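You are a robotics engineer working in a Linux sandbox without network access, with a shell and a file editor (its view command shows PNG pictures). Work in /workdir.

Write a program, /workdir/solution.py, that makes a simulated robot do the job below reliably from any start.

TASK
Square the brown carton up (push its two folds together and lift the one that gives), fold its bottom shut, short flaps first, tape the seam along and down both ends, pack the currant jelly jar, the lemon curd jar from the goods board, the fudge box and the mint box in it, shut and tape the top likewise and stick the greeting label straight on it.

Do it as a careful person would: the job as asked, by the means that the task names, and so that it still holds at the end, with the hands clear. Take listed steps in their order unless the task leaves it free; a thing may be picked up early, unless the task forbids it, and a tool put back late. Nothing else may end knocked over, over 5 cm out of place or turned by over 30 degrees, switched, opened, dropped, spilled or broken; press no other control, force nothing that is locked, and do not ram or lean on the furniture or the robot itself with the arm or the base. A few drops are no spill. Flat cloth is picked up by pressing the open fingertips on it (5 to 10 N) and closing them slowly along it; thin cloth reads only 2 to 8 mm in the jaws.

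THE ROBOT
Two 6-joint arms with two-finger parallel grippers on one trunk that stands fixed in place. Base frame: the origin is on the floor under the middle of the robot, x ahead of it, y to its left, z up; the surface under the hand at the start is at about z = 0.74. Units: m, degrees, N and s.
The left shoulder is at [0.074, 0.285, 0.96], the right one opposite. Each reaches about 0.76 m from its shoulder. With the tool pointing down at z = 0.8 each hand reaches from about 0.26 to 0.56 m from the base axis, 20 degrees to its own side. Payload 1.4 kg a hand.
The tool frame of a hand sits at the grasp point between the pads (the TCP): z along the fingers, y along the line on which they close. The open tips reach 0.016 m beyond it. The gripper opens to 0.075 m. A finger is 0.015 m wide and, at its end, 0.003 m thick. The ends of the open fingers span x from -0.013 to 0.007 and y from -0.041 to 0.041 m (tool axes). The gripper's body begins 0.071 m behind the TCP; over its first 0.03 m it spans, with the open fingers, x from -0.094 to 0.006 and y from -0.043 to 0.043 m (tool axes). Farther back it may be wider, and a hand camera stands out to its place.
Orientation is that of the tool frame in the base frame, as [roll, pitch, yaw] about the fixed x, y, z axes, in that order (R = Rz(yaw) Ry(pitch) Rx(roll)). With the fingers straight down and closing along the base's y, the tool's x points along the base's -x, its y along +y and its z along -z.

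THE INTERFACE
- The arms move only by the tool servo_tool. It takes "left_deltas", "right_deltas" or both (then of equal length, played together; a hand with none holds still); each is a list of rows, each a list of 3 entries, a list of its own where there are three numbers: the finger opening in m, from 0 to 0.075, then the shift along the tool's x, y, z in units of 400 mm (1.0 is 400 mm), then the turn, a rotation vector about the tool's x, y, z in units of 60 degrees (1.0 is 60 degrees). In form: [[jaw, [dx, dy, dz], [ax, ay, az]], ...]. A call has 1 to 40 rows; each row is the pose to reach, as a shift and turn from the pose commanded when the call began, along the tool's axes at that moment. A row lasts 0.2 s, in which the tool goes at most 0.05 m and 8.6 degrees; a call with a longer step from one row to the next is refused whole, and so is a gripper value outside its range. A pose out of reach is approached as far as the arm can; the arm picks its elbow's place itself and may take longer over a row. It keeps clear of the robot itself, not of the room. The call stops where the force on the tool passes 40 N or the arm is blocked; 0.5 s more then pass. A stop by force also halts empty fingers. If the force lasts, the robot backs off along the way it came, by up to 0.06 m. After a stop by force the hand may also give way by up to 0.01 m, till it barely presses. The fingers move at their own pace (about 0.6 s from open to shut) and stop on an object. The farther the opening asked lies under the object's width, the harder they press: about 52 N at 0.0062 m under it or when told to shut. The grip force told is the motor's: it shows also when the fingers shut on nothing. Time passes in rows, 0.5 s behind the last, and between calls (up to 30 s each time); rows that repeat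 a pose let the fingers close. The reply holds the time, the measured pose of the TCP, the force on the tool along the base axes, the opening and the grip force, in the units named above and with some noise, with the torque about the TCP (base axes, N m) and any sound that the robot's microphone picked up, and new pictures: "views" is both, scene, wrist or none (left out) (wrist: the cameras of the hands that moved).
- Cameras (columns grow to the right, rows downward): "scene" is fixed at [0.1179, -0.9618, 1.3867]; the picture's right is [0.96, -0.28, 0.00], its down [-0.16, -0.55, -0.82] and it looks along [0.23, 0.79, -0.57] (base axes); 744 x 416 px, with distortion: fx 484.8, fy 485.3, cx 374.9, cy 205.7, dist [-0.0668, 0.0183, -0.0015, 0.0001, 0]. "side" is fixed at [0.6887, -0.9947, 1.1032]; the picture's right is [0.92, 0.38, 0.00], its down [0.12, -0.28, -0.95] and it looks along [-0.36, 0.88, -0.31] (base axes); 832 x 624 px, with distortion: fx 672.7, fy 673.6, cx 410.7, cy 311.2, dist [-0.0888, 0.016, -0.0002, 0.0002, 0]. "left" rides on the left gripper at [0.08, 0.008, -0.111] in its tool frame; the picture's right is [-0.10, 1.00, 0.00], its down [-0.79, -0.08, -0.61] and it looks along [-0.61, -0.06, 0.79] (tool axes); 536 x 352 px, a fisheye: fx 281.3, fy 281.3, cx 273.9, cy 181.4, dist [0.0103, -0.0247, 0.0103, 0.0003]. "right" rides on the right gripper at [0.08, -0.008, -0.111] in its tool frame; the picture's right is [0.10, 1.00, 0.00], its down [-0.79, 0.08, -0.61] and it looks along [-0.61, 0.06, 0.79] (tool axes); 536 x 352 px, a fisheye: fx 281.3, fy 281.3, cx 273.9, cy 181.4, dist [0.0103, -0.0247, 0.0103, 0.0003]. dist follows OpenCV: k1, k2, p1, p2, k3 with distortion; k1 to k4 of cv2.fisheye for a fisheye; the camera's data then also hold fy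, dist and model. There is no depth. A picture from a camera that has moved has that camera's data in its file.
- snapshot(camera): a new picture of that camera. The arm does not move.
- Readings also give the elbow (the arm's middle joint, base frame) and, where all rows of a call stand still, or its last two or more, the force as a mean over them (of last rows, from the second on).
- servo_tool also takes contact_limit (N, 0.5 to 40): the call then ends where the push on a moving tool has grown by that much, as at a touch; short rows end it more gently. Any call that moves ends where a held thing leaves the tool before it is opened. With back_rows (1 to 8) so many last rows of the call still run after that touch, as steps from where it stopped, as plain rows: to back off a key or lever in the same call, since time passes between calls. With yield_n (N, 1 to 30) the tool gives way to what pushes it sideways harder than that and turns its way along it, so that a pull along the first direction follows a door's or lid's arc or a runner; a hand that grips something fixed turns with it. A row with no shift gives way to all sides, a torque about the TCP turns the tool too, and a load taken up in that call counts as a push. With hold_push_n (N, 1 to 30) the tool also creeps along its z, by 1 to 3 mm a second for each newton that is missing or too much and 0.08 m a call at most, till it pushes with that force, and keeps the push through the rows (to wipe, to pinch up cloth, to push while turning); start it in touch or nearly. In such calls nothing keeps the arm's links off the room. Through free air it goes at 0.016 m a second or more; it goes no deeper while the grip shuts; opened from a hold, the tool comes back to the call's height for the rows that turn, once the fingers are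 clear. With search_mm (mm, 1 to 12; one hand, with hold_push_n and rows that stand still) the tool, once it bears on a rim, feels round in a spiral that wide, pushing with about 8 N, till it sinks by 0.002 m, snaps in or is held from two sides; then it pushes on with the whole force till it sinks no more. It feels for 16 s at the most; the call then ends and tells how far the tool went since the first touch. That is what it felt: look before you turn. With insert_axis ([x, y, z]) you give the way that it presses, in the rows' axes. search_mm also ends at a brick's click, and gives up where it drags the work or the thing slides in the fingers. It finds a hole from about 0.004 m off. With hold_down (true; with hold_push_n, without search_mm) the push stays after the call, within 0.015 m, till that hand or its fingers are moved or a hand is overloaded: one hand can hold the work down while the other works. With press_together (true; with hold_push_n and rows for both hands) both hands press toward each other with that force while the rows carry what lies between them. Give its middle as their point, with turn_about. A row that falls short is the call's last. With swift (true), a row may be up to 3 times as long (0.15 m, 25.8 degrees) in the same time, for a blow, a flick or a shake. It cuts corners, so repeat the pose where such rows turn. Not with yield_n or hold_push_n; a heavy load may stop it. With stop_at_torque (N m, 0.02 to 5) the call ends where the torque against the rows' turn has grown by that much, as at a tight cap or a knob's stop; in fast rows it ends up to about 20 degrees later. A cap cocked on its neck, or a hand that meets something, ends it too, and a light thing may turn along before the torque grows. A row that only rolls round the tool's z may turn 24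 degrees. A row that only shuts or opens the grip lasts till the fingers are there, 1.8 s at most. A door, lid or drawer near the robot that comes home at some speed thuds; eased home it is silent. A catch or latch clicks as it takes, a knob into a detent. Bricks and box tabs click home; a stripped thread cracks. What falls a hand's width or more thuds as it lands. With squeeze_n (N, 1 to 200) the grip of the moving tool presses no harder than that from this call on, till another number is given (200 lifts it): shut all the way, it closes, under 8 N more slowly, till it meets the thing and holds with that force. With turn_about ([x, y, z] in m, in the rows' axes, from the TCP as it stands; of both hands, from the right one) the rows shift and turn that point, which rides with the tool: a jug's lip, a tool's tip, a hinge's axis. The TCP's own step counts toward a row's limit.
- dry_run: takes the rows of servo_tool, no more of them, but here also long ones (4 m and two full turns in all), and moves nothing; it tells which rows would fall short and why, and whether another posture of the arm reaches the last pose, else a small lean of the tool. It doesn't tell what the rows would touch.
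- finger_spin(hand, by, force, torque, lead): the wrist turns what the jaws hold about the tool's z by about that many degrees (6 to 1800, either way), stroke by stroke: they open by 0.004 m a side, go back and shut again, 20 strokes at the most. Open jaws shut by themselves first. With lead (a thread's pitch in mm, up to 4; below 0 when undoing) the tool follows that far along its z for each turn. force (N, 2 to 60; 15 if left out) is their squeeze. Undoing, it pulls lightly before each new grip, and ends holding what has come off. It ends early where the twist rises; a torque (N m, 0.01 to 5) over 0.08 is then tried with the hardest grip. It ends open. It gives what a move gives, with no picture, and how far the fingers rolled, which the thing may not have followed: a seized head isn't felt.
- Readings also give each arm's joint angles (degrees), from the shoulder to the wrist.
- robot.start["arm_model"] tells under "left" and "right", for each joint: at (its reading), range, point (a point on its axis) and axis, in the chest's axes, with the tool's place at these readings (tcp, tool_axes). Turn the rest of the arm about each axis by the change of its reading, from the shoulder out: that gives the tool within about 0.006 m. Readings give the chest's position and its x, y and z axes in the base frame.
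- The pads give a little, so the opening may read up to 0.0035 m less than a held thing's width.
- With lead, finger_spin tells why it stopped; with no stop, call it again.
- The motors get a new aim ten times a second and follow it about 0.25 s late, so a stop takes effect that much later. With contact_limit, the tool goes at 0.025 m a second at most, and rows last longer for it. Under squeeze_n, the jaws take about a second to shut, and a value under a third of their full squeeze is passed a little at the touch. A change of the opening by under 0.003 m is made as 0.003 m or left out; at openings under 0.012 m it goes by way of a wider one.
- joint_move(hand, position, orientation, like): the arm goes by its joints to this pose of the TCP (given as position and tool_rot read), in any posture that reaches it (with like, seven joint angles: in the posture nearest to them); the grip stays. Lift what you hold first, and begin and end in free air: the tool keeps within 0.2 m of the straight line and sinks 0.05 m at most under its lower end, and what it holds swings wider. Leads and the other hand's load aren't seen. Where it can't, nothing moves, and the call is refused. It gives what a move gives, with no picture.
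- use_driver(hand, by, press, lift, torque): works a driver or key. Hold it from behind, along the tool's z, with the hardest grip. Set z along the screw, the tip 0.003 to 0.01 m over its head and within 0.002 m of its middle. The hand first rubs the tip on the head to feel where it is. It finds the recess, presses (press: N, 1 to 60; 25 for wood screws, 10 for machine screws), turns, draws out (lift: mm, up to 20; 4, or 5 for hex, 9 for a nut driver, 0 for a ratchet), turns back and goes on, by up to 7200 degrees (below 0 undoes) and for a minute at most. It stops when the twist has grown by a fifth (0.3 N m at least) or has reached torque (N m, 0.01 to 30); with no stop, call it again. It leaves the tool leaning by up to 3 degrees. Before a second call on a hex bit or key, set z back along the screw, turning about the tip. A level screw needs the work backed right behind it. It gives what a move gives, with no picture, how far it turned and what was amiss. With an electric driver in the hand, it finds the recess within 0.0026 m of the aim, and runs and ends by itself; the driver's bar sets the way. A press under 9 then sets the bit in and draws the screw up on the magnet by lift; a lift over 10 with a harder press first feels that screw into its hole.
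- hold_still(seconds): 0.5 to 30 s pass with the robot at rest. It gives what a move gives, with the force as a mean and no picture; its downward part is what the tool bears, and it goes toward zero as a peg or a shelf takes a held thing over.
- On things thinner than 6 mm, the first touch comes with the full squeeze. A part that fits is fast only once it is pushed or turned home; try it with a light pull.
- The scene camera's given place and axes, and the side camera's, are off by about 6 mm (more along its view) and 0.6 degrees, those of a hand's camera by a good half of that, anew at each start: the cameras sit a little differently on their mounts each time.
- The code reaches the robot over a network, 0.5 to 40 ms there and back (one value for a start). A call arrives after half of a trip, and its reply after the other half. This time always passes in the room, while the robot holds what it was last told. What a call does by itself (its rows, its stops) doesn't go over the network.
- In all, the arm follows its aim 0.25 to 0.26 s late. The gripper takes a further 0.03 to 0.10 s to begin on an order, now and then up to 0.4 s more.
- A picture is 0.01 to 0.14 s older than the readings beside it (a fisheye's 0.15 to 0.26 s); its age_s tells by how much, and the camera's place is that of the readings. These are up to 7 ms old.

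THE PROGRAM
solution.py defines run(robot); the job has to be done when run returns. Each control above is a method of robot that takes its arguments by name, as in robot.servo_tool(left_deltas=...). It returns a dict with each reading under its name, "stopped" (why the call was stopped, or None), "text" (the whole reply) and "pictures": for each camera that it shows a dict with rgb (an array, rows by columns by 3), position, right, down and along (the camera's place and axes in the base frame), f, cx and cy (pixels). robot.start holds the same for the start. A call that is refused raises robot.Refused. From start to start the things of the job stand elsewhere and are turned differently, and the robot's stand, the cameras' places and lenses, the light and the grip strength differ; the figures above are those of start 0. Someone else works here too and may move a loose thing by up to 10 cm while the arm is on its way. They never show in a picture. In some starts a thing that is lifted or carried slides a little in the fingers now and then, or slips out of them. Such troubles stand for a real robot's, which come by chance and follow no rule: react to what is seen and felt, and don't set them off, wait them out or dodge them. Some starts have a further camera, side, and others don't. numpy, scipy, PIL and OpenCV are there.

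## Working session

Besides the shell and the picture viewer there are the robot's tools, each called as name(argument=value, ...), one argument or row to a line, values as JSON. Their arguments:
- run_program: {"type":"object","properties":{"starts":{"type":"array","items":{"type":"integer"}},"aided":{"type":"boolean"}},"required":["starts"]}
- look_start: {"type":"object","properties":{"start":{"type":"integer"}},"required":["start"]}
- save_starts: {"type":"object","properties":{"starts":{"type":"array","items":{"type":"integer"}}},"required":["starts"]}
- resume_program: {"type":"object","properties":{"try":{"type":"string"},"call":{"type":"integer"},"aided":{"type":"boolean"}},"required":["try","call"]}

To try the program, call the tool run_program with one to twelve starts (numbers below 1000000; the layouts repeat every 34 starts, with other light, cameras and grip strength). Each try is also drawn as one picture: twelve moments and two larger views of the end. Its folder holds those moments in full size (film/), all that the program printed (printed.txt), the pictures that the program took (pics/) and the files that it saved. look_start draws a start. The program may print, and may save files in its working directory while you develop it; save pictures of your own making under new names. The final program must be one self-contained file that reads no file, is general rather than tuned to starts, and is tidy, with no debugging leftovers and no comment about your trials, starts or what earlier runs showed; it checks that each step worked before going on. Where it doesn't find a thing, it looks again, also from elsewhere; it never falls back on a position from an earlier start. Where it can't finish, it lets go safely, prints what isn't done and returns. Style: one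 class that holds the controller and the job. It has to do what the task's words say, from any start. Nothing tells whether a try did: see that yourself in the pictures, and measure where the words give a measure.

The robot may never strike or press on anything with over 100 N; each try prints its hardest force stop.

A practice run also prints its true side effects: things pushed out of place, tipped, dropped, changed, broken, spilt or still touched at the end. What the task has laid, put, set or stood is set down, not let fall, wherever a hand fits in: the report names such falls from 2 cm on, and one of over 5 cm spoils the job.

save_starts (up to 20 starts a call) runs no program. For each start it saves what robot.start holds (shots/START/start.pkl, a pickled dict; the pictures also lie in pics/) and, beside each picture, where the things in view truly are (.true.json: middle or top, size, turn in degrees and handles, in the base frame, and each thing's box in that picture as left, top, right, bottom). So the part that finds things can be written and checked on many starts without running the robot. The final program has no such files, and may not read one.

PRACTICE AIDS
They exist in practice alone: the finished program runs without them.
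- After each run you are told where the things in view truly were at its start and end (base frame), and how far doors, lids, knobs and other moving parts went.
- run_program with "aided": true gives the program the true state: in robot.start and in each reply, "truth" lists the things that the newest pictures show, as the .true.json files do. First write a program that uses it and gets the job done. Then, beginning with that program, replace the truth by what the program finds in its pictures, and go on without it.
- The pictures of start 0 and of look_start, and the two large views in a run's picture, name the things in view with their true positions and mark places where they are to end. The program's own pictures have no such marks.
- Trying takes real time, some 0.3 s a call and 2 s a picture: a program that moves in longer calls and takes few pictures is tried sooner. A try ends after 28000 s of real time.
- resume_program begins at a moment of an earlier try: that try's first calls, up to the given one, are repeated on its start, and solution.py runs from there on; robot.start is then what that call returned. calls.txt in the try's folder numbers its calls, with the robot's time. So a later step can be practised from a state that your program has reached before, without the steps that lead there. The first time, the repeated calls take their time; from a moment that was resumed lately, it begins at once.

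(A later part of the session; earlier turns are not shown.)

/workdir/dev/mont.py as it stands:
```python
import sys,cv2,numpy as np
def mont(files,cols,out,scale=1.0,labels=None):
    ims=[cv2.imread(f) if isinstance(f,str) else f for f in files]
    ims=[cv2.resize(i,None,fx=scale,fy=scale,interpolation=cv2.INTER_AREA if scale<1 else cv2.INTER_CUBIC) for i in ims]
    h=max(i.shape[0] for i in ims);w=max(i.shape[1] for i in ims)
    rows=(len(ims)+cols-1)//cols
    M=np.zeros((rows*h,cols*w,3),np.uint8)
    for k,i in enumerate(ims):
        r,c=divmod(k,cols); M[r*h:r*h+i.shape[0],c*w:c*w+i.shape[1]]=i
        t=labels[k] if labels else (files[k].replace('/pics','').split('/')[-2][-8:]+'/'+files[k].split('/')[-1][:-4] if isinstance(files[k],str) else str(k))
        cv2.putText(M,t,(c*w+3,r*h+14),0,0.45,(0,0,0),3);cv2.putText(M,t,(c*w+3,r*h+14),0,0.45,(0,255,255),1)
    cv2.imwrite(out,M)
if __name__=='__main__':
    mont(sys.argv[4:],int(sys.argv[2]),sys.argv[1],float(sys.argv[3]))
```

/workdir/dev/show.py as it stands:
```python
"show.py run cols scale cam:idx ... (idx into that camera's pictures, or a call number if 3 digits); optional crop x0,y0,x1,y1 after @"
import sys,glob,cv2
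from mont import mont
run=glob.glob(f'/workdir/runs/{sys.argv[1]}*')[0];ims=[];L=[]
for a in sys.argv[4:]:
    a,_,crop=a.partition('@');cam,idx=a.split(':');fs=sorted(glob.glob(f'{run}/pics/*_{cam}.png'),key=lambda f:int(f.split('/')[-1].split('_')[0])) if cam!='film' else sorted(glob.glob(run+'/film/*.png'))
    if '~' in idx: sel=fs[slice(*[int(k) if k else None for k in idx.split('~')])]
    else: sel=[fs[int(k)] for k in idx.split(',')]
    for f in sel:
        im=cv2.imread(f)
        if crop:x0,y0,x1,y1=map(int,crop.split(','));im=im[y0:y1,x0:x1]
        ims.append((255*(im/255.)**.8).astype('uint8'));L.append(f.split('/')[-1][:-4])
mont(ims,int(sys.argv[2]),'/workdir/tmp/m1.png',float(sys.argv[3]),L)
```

resume_program(
  try="036_start3",
  call=59,
  aided=true,
)

```text
start 3: the program crashed; ended at 178 s after 29 calls; force stops 0; side effects: none; picture: runs/044_start3/film.png
truly, at the start (base frame, m): brown carton middle [0.469, -0.156, 0.742], turned -86.0 degrees; currant jelly jar middle [0.5, 0.061, 0.784], turned 170.0 degrees; brown carton inside top [0.425, -0.159, 0.818], turned -86.0 degrees; lemon curd jar middle [0.411, 0.077, 0.784], turned 170.0 degrees; fudge box middle [0.516, 0.155, 0.769], turned 170.0 degrees; mint box middle [0.427, 0.17, 0.769], turned 170.0 degrees; greeting label middle [0.71, 0.081, 0.815], turned -79.0 degrees; brown carton left bottom flap middle [0.382, -0.132, 0.748], turned to 0.0 degrees (shut 90.0, open 0.0); brown carton front bottom flap middle [0.38, -0.162, 0.742], turned to 0.0 degrees (shut 90.0, open 0.0); brown carton left wall middle [0.467, -0.126, 0.748], turned to 2.0 degrees (shut 90.0, open 0.0); brown carton back bottom flap middle [0.391, -0.312, 0.751], turned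 to 0.0 degrees (shut 90.0, open 0.0); brown carton right bottom flap middle [0.397, -0.341, 0.744], turned to -0.0 degrees (shut 90.0, open 0.0); brown carton left top flap middle [0.552, -0.12, 0.748], turned to 0.0 degrees (shut 90.0, open 0.0); goods board middle [0.463, 0.115, 0.744], turned 170.0 degrees; brown carton back wall middle [0.479, -0.305, 0.751], turned to 178.0 degrees (shut 90.0, open 0.0); brown carton front top flap middle [0.558, -0.15, 0.742], turned to 0.0 degrees (shut 90.0, open 0.0)
truly, at the end (base frame, m): brown carton middle [0.505, -0.156, 0.866], turned 110.0 degrees; currant jelly jar middle [0.5, 0.061, 0.784], turned 170.0 degrees; brown carton inside top [0.433, -0.182, 0.911], turned 110.0 degrees; lemon curd jar middle [0.411, 0.077, 0.784], turned 170.0 degrees; fudge box middle [0.516, 0.155, 0.769], turned 170.0 degrees; mint box middle [0.427, 0.17, 0.769], turned 170.0 degrees; greeting label middle [0.71, 0.081, 0.815], turned -79.0 degrees; brown carton back bottom flap middle [0.358, -0.202, 0.955], turned to -0.8 degrees (shut 90.0, open 0.0); brown carton right bottom flap middle [0.407, -0.115, 0.92], turned to 80.3 degrees (shut 90.0, open 0.0); brown carton front bottom flap middle [0.506, -0.156, 0.955], turned to -1.4 degrees (shut 90.0, open 0.0); brown carton back wall middle [0.358, -0.202, 0.866], turned to 92.6 degrees (shut 90.0, open 0.0); brown carton right wall middle [0.395, -0.079, 0.866], turned to 87.4 degrees (shut 90.0, open 0.0); brown carton left bottom flap middle [0.457, -0.244, 0.92], turned to 79.8 degrees (shut 90.0, open 0.0); brown carton left wall middle [0.468, -0.28, 0.866], turned to 87.4 degrees (shut 90.0, open 0.0); brown carton right top flap middle [0.396, -0.079, 0.781], turned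 to -0.0 degrees (shut 90.0, open 0.0); brown carton back top flap middle [0.359, -0.202, 0.778], turned to 1.3 degrees (shut 90.0, open 0.0)
truly, parts that move: brown carton left bottom flap turns from 90 (shut) to 0 (open) degrees: 0 at the start, -5.1 to 132.5 on the way, 79.8 at the end; brown carton front bottom flap turns from 90 (shut) to 0 (open) degrees: 0 at the start, -11.4 to 0.1 on the way, -1.4 at the end; brown carton left wall turns from 90 (shut) to 0 (open) degrees: 2 at the start, 2 to 87.5 on the way, 87.4 at the end; brown carton back bottom flap turns from 90 (shut) to 0 (open) degrees: 0 at the start, -0.9 to 0 on the way, -0.8 at the end; brown carton right bottom flap turns from 90 (shut) to 0 (open) degrees: -0 at the start, -0.2 to 133.1 on the way, 80.3 at the end; brown carton left top flap turns from 90 (shut) to 0 (open) degrees: 0 at the start, 0 to 0 on the way, 0 at the end; brown carton back wall turns from 90 (shut) to 0 (open) degrees: 178 at the start, 92.5 to 178 on the way, 92.6 at the end; brown carton front top flap turns from 90 (shut) to 0 (open) degrees: 0 at the start, 0 to 0.9 on the way, 0.9 at the end
 (150, np.float64(37.0)), (160, np.float64(28.0)), (170, np.float64(15.0))]
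      C[0.503, -0.171, 0.866] yaw113.0 tilt90  Kbf=-1 Ktf=0 Kw=101 fbf=0 lbf=-1 ltf=0 lw=79 rbf=1 rw=79
box [ 0.428 -0.187  0.866] x [-0.39  0.92 -0.  ] z [-0. -0. -1.] shear 11.2 res 0.0011
CK p3 call 64 t 102.1
crease left right [  0.045  10.     -1.     10.    -20.   ] [10. 11. 10.]
[69] 113s 55 |r tip[ 0.416 -0.249 0.948] e[-0 -0 2] r[1 0 0] F[-2 -4 8] w2.6
      C[0.503, -0.168, 0.866] yaw113.0 tilt90  Kbf=-1 Ktf=-0 Kw=101 fbf=-11 lbf=54 ltf=0 lw=79 rbf=1 rw=79
[72] 120s 122 |r tip[ 0.41 -0.238 0.888] e[-3 -2 -4] r[-0 1 0] F[-1 1 4] w29.5
      C[0.505, -0.153, 0.866] yaw110.0 tilt90  Kbf=-1 Ktf=-0 Kw=92 fbf=-2 lbf=132 ltf=0 lw=88 rbf=1 rw=88
      C[0.505, -0.154, 0.866] yaw110.0 tilt90  Kbf=-1 Ktf=-0 Kw=93 fbf=-2 lbf=80 ltf=0 lw=87 rbf=1 rw=87
box [ 0.432 -0.178  0.866] x [-0.35  0.94 -0.  ] z [-0. -0. -1.] shear 2.6 res 0.001
CK left call 76 t 138.1
crease right right [ -0.03 -10.     1.   -10.   -20.  ] [11. 11. 12.]
[81] 153s 55 |r tip[ 0.381 -0.131 0.946] e[ 0 -1 1] r[-1 -0 -0] F[-1 0 9] w2.8
      C[0.506, -0.157, 0.866] yaw110.0 tilt90  Kbf=-1 Ktf=1 Kw=93 fbf=-1 lbf=80 lw=87 rbf=54 rtf=-0 rw=87
[84] 159s 122 |r tip[ 0.382 -0.144 0.887] e[-2 -1 -5] r[ 0 1 -0] F[1 0 5] w29.5
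      C[0.505, -0.157, 0.866] yaw110.0 tilt90  Kbf=-1 Ktf=2 Kw=93 fbf=-1 lbf=80 lw=87 rbf=133 rtf=-0 rw=87
      C[0.505, -0.156, 0.866] yaw110.0 tilt90  Kbf=-1 Ktf=1 Kw=93 fbf=-1 lbf=80 lw=87 rbf=80 rtf=-0 rw=87
box [ 0.432 -0.179  0.866] x [-0.34  0.94  0.  ] z [-0.  0. -1.] shear 2.6 res 0.0008
CK right call 88 t 177.5
grip front right [ 0.09 30.    1.  ] 2.0 9.0
Traceback (most recent call last):
  File "solution.py", line 14, in run
    b.bend(SimpleNamespace(hand=h,G=G,F=lambda a:b.flapframe('bottom','front',a)),[10,20,30,50]);b.ck('long1')
    ~~~~~~^^^^^^^^^^^^^^^^^^^^^^^^^^^^^^^^^^^^^^^^^^^^^^^^^^^^^^^^^^^^^^^^^^^^^^^^^^^^^^^^^^^^^^
  File "/workdir/dev/exp.py", line 226, in bend
    s.go(h,shifted(T,-.03*T[:3,2]),.03);s.settle(h);s.line(**{h:T},speed=.05);s.grip(h,0)
    ~~~~^^^^^^^^^^^^^^^^^^^^^^^^^^^^^^^
  File "/workdir/dev/packer.py", line 457, in go
    raise Unfinished(f"a place is out of the {hand} arm's reach")
packer.Unfinished: a place is out of the right arm's reach
```

```bash
cd /workdir/dev; sed -n 3,12p ../runs/044_start3/printed.txt | cut -c1-200; rm -f ../tmp/m1.png; python3 show.py 044 4 0.55 side:-10,-9,-8,-7,-6,-5,-3,-1@100,0,736,520
```

```text
      C[0.503, -0.171, 0.866] yaw113.0 tilt90  Kbf=-1 Ktf=0 Kw=101 fbf=0 lbf=-1 ltf=0 lw=79 rbf=1 rw=79
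box [ 0.428 -0.187  0.866] x [-0.39  0.92 -0.  ] z [-0. -0. -1.] shear 11.2 res 0.0011
CK p3 call 64 t 102.1
crease left right [  0.045  10.     -1.     10.    -20.   ] [10. 11. 10.]
[69] 113s 55 |r tip[ 0.416 -0.249 0.948] e[-0 -0 2] r[1 0 0] F[-2 -4 8] w2.6
      C[0.503, -0.168, 0.866] yaw113.0 tilt90  Kbf=-1 Ktf=-0 Kw=101 fbf=-11 lbf=54 ltf=0 lw=79 rbf=1 rw=79
[72] 120s 122 |r tip[ 0.41 -0.238 0.888] e[-3 -2 -4] r[-0 1 0] F[-1 1 4] w29.5
      C[0.505, -0.153, 0.866] yaw110.0 tilt90  Kbf=-1 Ktf=-0 Kw=92 fbf=-2 lbf=132 ltf=0 lw=88 rbf=1 rw=88
      C[0.505, -0.154, 0.866] yaw110.0 tilt90  Kbf=-1 Ktf=-0 Kw=93 fbf=-2 lbf=80 ltf=0 lw=87 rbf=1 rw=87
box [ 0.432 -0.178  0.866] x [-0.35  0.94 -0.  ] z [-0. -0. -1.] shear 2.6 res 0.001Traceback (most recent call last):
  File "/workdir/dev/show.py", line 8, in <module>
    else: sel=[fs[int(k)] for k in idx.split(',')]
               ~~^^^^^^^^
IndexError: list index out of range
```

View /workdir/tmp/m1.png

```text
The path /workdir/tmp/m1.png does not exist. Please provide a valid path.
```

```bash
cd /workdir; ls; wc -l src/*.py dev/*.py
```

```text
dev
pics
runs
shots
solution.py
src
start0
tmp
   146 src/00_head.py
   203 src/10_kin.py
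   143 src/20_move.py
    92 src/30_cam.py
    81 src/40_cal.py
     3 src/99_tail.py
    34 dev/ba.py
    36 dev/ba2.py
    33 dev/ba3.py
     4 dev/build.py
    22 dev/dry.py
    22 dev/e_square.py
   237 dev/exp.py
     9 dev/lay.py
   186 dev/lib.py
    14 dev/mont.py
   668 dev/packer.py
    13 dev/show.py
    12 dev/t1.py
    24 dev/t10.py
    13 dev/t11.py
     9 dev/t12.py
    26 dev/t13.py
    14 dev/t14.py
    16 dev/t2.py
    29 dev/t3.py
    53 dev/t4.py
    30 dev/t5.py
    24 dev/t6.py
    51 dev/t7.py
    46 dev/t8.py
    17 dev/t9.py
    15 dev/tab.py
    14 dev/tab2.py
  2339 total
```

```bash
cd /workdir; cat src/00_head.py src/10_kin.py
```

```text
"""Erect, tape, pack, seal and label a carton with a two-armed robot.

All planning is done in true base coordinates. The joint readings carry constant offsets, which are
measured from overlapping pictures at the outset and are taken out of every reading and command.
"""
import itertools
from types import SimpleNamespace

import cv2
import numpy as np
from scipy.optimize import least_squares
from scipy.spatial.transform import Rotation

HANDS = ("left", "right")
SIDE = {"left": -1.0, "right": 1.0}
TABLE = 0.74
EX, EY, UP = np.eye(3)
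DOWN = np.diag([-1.0, 1.0, -1.0])

# The arm: link lengths (m), the forearm's crook, the TCP seen from the wrist's centre, joint ranges.
UPPER_ARM, FOREARM, WRIST, CROOK = 0.264, 0.2522, 0.074, np.radians(13.76)
SHOULDER_OUT, SHOULDER_Z = 0.02, 0.96
WRIST_TO_TCP = np.array([0.044, 0.0, 0.1662])
JOINT_RANGE = np.radians([[-148, 173], [-88, 118], [2, 175], [-88, 88], [2, 178], [-118, 118]])
WORKING_RANGE = np.radians([[-110, 120], [-88, 118], [30, 175], [-88, 88], [12, 168], [-118, 118]])
JOINT_STIFFNESS = np.array([80.0, 80.0, 80.0, 10.0, 10.0, 10.0])
JOINT_FLEX = np.radians([0.0, 0.04, 0.04, 0.45, 0.9, 0.0])
JOINT_PLAY = np.radians([0.13, 0.04, 0.02, 0.02, 0.04, 0.03])
JOINT_LAG = np.radians([0.17, 0.45, 0.43, 0.33, 0.3, 0.3])
TIP = 0.015
OPEN = 0.075


class Unfinished(Exception):
    """A step did not work and cannot be mended."""


def unit(v):
    v = np.asarray(v, float)
    return v / np.linalg.norm(v, axis=-1, keepdims=True)


def rotation(vector):
    return Rotation.from_rotvec(np.asarray(vector, float)).as_matrix()


def rotvec(matrix):
    return Rotation.from_matrix(matrix).as_rotvec()


def spin(axis, degrees):
    """Rotation about coordinate axis 0, 1 or 2; degrees may be an array."""
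    a = np.radians(degrees)
    out = np.zeros(np.shape(a) + (3, 3))
    i, j = (axis + 1) % 3, (axis + 2) % 3
    out[..., axis, axis] = 1
    out[..., i, i] = out[..., j, j] = np.cos(a)
    out[..., j, i] = np.sin(a)
    out[..., i, j] = -np.sin(a)
    return out


def pose(position=(0, 0, 0), matrix=np.eye(3)):
    position, matrix = np.asarray(position, float), np.asarray(matrix, float)
    out = np.zeros(np.broadcast_shapes(position.shape[:-1], matrix.shape[:-2]) + (4, 4))
    out[..., :3, :3], out[..., :3, 3], out[..., 3, 3] = matrix, position, 1
    return out


def inverse(frame):
    return np.linalg.inv(frame)


def place(frame, points):
    """Points given in a frame, in the frame's parent."""
    return np.asarray(points, float) @ frame[:3, :3].T + frame[:3, 3]


def shifted(frame, by):
    out = np.array(frame)
    out[..., :3, 3] += by
    return out


def blend(a, b, t):
    turn = rotation(rotvec(b[:3, :3] @ a[:3, :3].T) * t)
    return pose(a[:3, 3] + (b[:3, 3] - a[:3, 3]) * t, turn @ a[:3, :3])


def aim(z, x):
    """Tool axes with the fingers along z and the flat side as near to x as that allows."""
    z = unit(z)
    y = unit(np.cross(z, x))
    return np.stack([np.cross(y, z), y, np.broadcast_to(z, y.shape)], -1)


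def attitude(yaw=0.0, pitch=0.0, roll=0.0, lean=0.0):
    """Tool axes: fingers down, pitched toward the heading yaw, leaned sideways, rolled about themselves."""
    return spin(2, yaw) @ spin(1, -np.asarray(pitch)) @ spin(0, lean) @ DOWN @ spin(2, roll)


def tip_at(point, axes):
    """Tool pose that has the fingertips at a point."""
    return pose(np.asarray(point, float) - TIP * axes[..., 2], axes)


def heading(v):
    return np.degrees(np.arctan2(v[1], v[0]))


def wrap(degrees, period=360.0):
    return (degrees + period / 2) % period - period / 2


def block(frame, size, rounding=0.0):
    """An obstacle: a box about a frame, its upright edges rounded."""
    return SimpleNamespace(frame=frame, half=np.asarray(size, float) / 2, rounding=rounding)


class CartonPacker:
    """The controller and the job."""

    def __init__(self, robot):
        self.robot = robot
        self.reply = robot.start
        self.base = {h: np.array([0.06, -0.3 * SIDE[h], 0.0]) for h in HANDS}
        self.offset = {h: np.zeros(6) for h in HANDS}
        self.stand = {h: np.eye(4) for h in HANDS}
        self.load = {h: None for h in HANDS}
        self.sense = {h: np.zeros(6) for h in HANDS}
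        self.push = {h: np.zeros(3) for h in HANDS}
        self.bearing = {h: TIP * UP for h in HANDS}
        self.sent = {h: self.read_pose(h) for h in HANDS}
        self.goal = {h: self.joints(h) for h in HANDS}
        self.trim = {h: np.zeros(6) for h in HANDS}
        self.jaw = {h: OPEN for h in HANDS}
        self.mount = {}
        self.fixed = {}
        self.obstacles = {
            "table": block(pose([0.6, 0, TABLE - 0.1]), [0.9, 2.0, 0.2]),
            "plate": block(pose([0.04, 0, 0.851]), [0.264, 1.0, 0.076]),
            "left shoulder": block(pose(self.base["left"] + 0.92 * UP), [0.15, 0.15, 0.16], 0.075),
            "right shoulder": block(pose(self.base["right"] + 0.92 * UP), [0.15, 0.15, 0.16], 0.075),
            "mast": block(pose([0.0, 0, 1.3]), [0.07, 0.07, 0.9], 0.035),
        }

    # ------------------------------------------------------------------ kinematics

    def chain(self, hand, q):
        """Tool pose, joint places and joint axes for joint angles of any leading shape."""
        q = np.asarray(q, float)
        side, d = SIDE[hand], np.degrees(q)
        turn = spin(2, side * d[..., 0])
        out, across = turn[..., 0], turn[..., 1]

        def link(length, angle):
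            return length * (np.sin(angle)[..., None] * out + np.cos(angle)[..., None] * UP)

        shoulder = self.base[hand] + SHOULDER_OUT * out + SHOULDER_Z * UP
        elbow = shoulder + link(UPPER_ARM, q[..., 1])
        wrist = elbow + link(FOREARM, q[..., 1] + q[..., 2] - CROOK)
        centre = wrist + link(WRIST, q[..., 1:4].sum(-1))
        pitched = turn @ spin(1, d[..., 1:4].sum(-1) - 180)
        axes = pitched @ spin(0, side * (90 - d[..., 4])) @ DOWN @ spin(2, side * d[..., 5])
        places = np.stack([shoulder - SHOULDER_OUT * out, shoulder, elbow, wrist, centre, centre], -2)
        turns = np.stack([side * turn[..., 2], across, across, across, -side * pitched[..., 0], side * axes[..., 2]], -2)
        stand = self.stand[hand]
        return stand @ pose(centre + axes @ WRIST_TO_TCP, axes), place(stand, places), turns @ stand[:3, :3].T

    def forward(self, hand, q):
        return self.chain(hand, q)[0]

    def solve(self, hand, tool):
        """Joint angles for tool poses, and how far (degrees) they stay inside their ranges."""
        tool = inverse(self.stand[hand]) @ tool
        side, axes = SIDE[hand], tool[..., :3, :3]
        centre = tool[..., :3, 3] - axes @ WRIST_TO_TCP - self.base[hand]
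        azimuth = np.arctan2(centre[..., 1], centre[..., 0])
        local = np.swapaxes(spin(2, np.degrees(azimuth)), -1, -2) @ axes
        q5 = np.arccos(np.clip(side * local[..., 1, 2], -1, 1))
        pitch = np.arctan2(local[..., 0, 2], local[..., 2, 2]) % (2 * np.pi)
        r = np.hypot(centre[..., 0], centre[..., 1]) - SHOULDER_OUT - WRIST * np.sin(pitch)
        z = centre[..., 2] - SHOULDER_Z - WRIST * np.cos(pitch)
        cosine = (r * r + z * z - UPPER_ARM ** 2 - FOREARM ** 2) / (2 * UPPER_ARM * FOREARM)
        bend = np.arccos(np.clip(cosine, -1, 1))
        q2 = np.arctan2(r, z) - np.arctan2(FOREARM * np.sin(bend), UPPER_ARM + FOREARM * np.cos(bend))
        rest = spin(1, np.degrees(pitch) - 180) @ spin(0, side * (90 - np.degrees(q5))) @ DOWN
        roll = np.swapaxes(rest, -1, -2) @ local
        q6 = side * np.arctan2(roll[..., 1, 0], roll[..., 0, 0])
        q = np.stack([side * azimuth, q2, bend + CROOK, pitch - q2 - bend - CROOK, q5, q6], -1)
        read = q - self.offset[hand]
        margin = np.degrees(np.minimum(read - WORKING_RANGE[:, 0], WORKING_RANGE[:, 1] - read).min(-1))
        return q, margin - 200 * np.maximum(cosine - 1, 0)

    def jacobian(self, hand, q):
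        tool, places, turns = self.chain(hand, q)
        return np.vstack([np.cross(turns, tool[:3, 3] - places).T, turns.T])

    def read_pose(self, hand):
        turn = Rotation.from_euler("xyz", self.reply[hand + "_tool_rot"], degrees=True)
        return pose(self.reply[hand + "_position"], turn.as_matrix())

    def joints(self, hand):
        """True joint angles now."""
        read = self.solve(hand, self.stand[hand] @ self.read_pose(hand))[0]
        return read + self.offset[hand] + self.give(hand, read)

    def give(self, hand, q):
        """What the joints yield beyond their motors, to weight and to play."""
        tool, places, turns = self.chain(hand, q)
        weights = [(1.2, (places[1] + places[2]) / 2, 1), (1.0, (places[2] + places[3]) / 2, 2),
                   (0.6, places[4], 3), (0.8, place(tool, [-0.03, 0, -0.1]), 5)]
        torque = sum(-9.81 * mass * np.cross(turns, centre - places)[:, 2] * (np.arange(6) <= last)
                     for mass, centre, last in weights)
        return JOINT_FLEX * (torque - self.burden(hand, q)) - JOINT_PLAY * self.sense[hand]

    def burden(self, hand, q):
        """Joint torques that bear the hand's load and make its push."""
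        tool, places, turns = self.chain(hand, q)
        forces = [(self.push[hand], self.bearing[hand])]
        if self.load[hand] is not None:
            forces.append((9.81 * self.load[hand].mass * UP, self.load[hand].centre))
        return sum(np.cross(turns, place(tool, point) - places) @ force for force, point in forces)

    def tool(self, hand):
        """True tool pose now."""
        return self.forward(hand, self.joints(hand))

    def aimed(self, hand):
        """The tool pose last asked for."""
        return self.forward(hand, self.goal[hand])

    def width(self, hand):
        return self.reply[hand + "_width"]

    # ------------------------------------------------------------------ clearance

    @staticmethod
    def hand_balls(jaw):
        """Balls (x, y, z, radius in tool axes) that cover the gripper; the fingertips come first."""
        finger = [(0, 0.0015, 0.012, 0.003), (-0.004, 0.0015, 0.004, 0.004), (0.002, 0.002, -0.008, 0.004),
                  (-0.018, 0.002, -0.008, 0.004), (0, 0.003, -0.022, 0.006), (-0.015, 0.003, -0.022, 0.006),
                  (-0.031, 0.003, -0.022, 0.006)]
        finger += [(x, 0.009, -0.04, 0.009) for x in (-0.003, -0.025, -0.047)]
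        finger += [(x, 0.019, -0.058, 0.01) for x in np.linspace(-0.004, -0.084, 5)]
        balls = [(x, s * (jaw / 2 + y), z, r) for x, y, z, r in finger for s in (-1, 1)]
        balls += [(x, y, -0.07, 0.012) for x in np.linspace(-0.006, -0.082, 4) for y in (-0.032, 0, 0.032)]
        balls += [(-0.085, 0, -0.097, 0.015)] + [(-0.044, 0, z, 0.031) for z in (-0.1, -0.13, -0.16)]
        balls += [(x, 0, -0.122, 0.009) for x in (0, 0.02, 0.04, 0.06)] + [(0.087, 0, -0.12, 0.02)]
        return np.array(balls)

    def arm_balls(self, hand, q, jaw=None, skip=0):
        """Centres and radii of balls that cover the hand, its load and the arm."""
        tool, places, turns = self.chain(hand, q)
        local = self.hand_balls(self.jaw[hand] if jaw is None else jaw)[skip:]
        if self.load[hand] is not None:
            local = np.vstack([local, self.load[hand].balls])
        centres = np.einsum("...ij,nj->...ni", tool[..., :3, :3], local[:, :3]) + tool[..., None, :3, 3]
        shoulder, elbow, wrist, centre = (places[..., i, :] for i in range(1, 5))
        motor = -SIDE[hand] * turns[..., 4, :]
        arm = [(centre + 0.045 * motor, 0.036), (centre + 0.068 * motor, 0.035), (wrist, 0.045),
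               ((wrist + centre) / 2, 0.035), ((shoulder + elbow) / 2, 0.04)]
        arm += [(elbow + (wrist - elbow) * t, 0.05) for t in (0, 0.25, 0.5, 0.75)]
        return (np.concatenate([centres, np.stack([p for p, _ in arm], -2)], -2),
                np.r_[local[:, 3], [r for _, r in arm]])

    @staticmethod
    def distance(points, box):
        p = np.abs((points - box.frame[:3, 3]) @ box.frame[:3, :3]) - box.half
        flat = p[..., :2] + box.rounding
        flat = np.linalg.norm(np.maximum(flat, 0), axis=-1) + np.minimum(flat.max(-1), 0) - box.rounding
        return np.hypot(np.maximum(flat, 0), np.maximum(p[..., 2], 0)) + np.minimum(np.maximum(flat, p[..., 2]), 0)

    def clearance(self, hand, q, jaw=None, skip=0, ignore=(), other=True, extra=()):
        """Least distance of an arm from the obstacles and the other arm; skip leaves out the first balls."""
        centres, radii = self.arm_balls(hand, q, jaw, skip)
        boxes = [box for name, box in self.obstacles.items() if not name.startswith(tuple(ignore))]
        gap = np.min([(self.distance(centres, box) - radii).min(-1) for box in boxes + list(extra)], 0)
        if other is not False:
            mate = HANDS[1 - HANDS.index(hand)]
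            theirs, sizes = self.arm_balls(mate, self.goal[mate] if other is True else other, skip=14)
            big, large = radii > 0.009, sizes > 0.009
            apart = np.linalg.norm(centres[..., big, None, :] - theirs[..., None, large, :], axis=-1)
            gap = np.minimum(gap, (apart - radii[big, None] - sizes[large]).min((-1, -2)) - 0.01)
        return gap

    def choose(self, hand, tools, cost=0.0, enough=0.02, **options):
        """Index and worth (m of clearance, roughly) of the best of several pose sequences [option, step]."""
        q, margin = self.solve(hand, tools)
        margin = margin.min(-1)
        jump = np.degrees(np.abs(np.diff(q, axis=1)).max((1, 2))) if q.shape[1] > 1 else 0 * margin
        worth = np.minimum(margin - 10, 0) * 0.0015 - cost - (margin < 1.5) - (jump > 120)
        best, best_worth = int(np.argmax(worth)), -np.inf
        order = np.argsort(-worth)
        for start in range(0, len(order), 40):
            part = order[start:start + 40]
            if worth[part[0]] + enough <= best_worth:
                break
            total = worth[part] + np.minimum(self.clearance(hand, q[part], **options).min(-1), enough)
            if total.max() > best_worth:
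                best, best_worth = int(part[np.argmax(total)]), total.max()
        return best, best_worth + np.broadcast_to(cost, worth.shape)[best]

    def route(self, hand, target, **options):
        """Joint-space corners of a clear way from the present goal to the target joints."""
        ends = np.array([self.goal[hand], target])
        gaps, tips = self.clearance(hand, ends, **options), self.forward(hand, ends)[:, :3, 3]
        low = np.minimum(WORKING_RANGE[:, 0] + self.offset[hand] + 0.05, ends.min(0))
        high = np.maximum(WORKING_RANGE[:, 1] + self.offset[hand] - 0.05, ends.max(0))
        rng = np.random.default_rng(0)

        def advance(a, b, room):
            """How far the straight way from a to b is clear; close to either end less room will do."""
            q = np.linspace(a, b, int(np.abs(b - a).max() / 0.04) + 2)
            away = np.linalg.norm(self.forward(hand, q)[:, None, :3, 3] - tips, axis=-1)
            want = np.minimum(room, (gaps - 0.002 + 0.15 * away).min(1))
            blocked = np.flatnonzero(self.clearance(hand, q, **options) < want)
            return b if not len(blocked) else q[max(blocked[0] - 2, 0)]

        def backed_off(q, back, up):
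            tool = self.forward(hand, q)
            moved, margin = self.solve(hand, shifted(tool, up * UP - back * tool[:3, 2]))
            return moved if margin > 1 else q

        def searched(room):
            steps = [(0, 0.04), (0.04, 0), (0.03, 0.08), (0.1, 0), (0.04, 0.15), (0.06, 0.24)]
            trees = [[[q]] + [[q, advance(q, backed_off(q, *step), room)] for step in steps] for q in ends]
            for first, last in sorted(itertools.product(*trees), key=lambda ways: len(ways[0]) + len(ways[1])):
                if advance(first[-1], last[-1], room) is last[-1]:
                    return first + last[::-1]
            for turn in range(400):
                wish = np.clip(ends[0] + (ends[1] - ends[0]) * rng.uniform(0, 1, 6) + rng.normal(0, 0.5, 6), low, high)
                for tree in trees[::1 if turn % 2 else -1]:
                    way = min(tree, key=lambda way: np.linalg.norm((way[-1] - wish) * [3, 3, 2, 1, 1, 0.6]))
                    wish, aimed = advance(way[-1], wish, room), wish
                    tree.append(way + [wish])
                if wish is aimed:
                    return trees[0][-1] + trees[1][-1][-2::-1]
            return None

        for room in (0.025, 0.012):
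            corners = searched(room)
            if corners:
                way = [corners.pop(0)]
                while corners:
                    last = max(i for i, q in enumerate(corners) if i == 0 or advance(way[-1], q, room) is q)
                    way, corners = way + [corners[last]], corners[last + 1:]
                return way
        raise Unfinished(f"the {hand} arm has no clear way")
```

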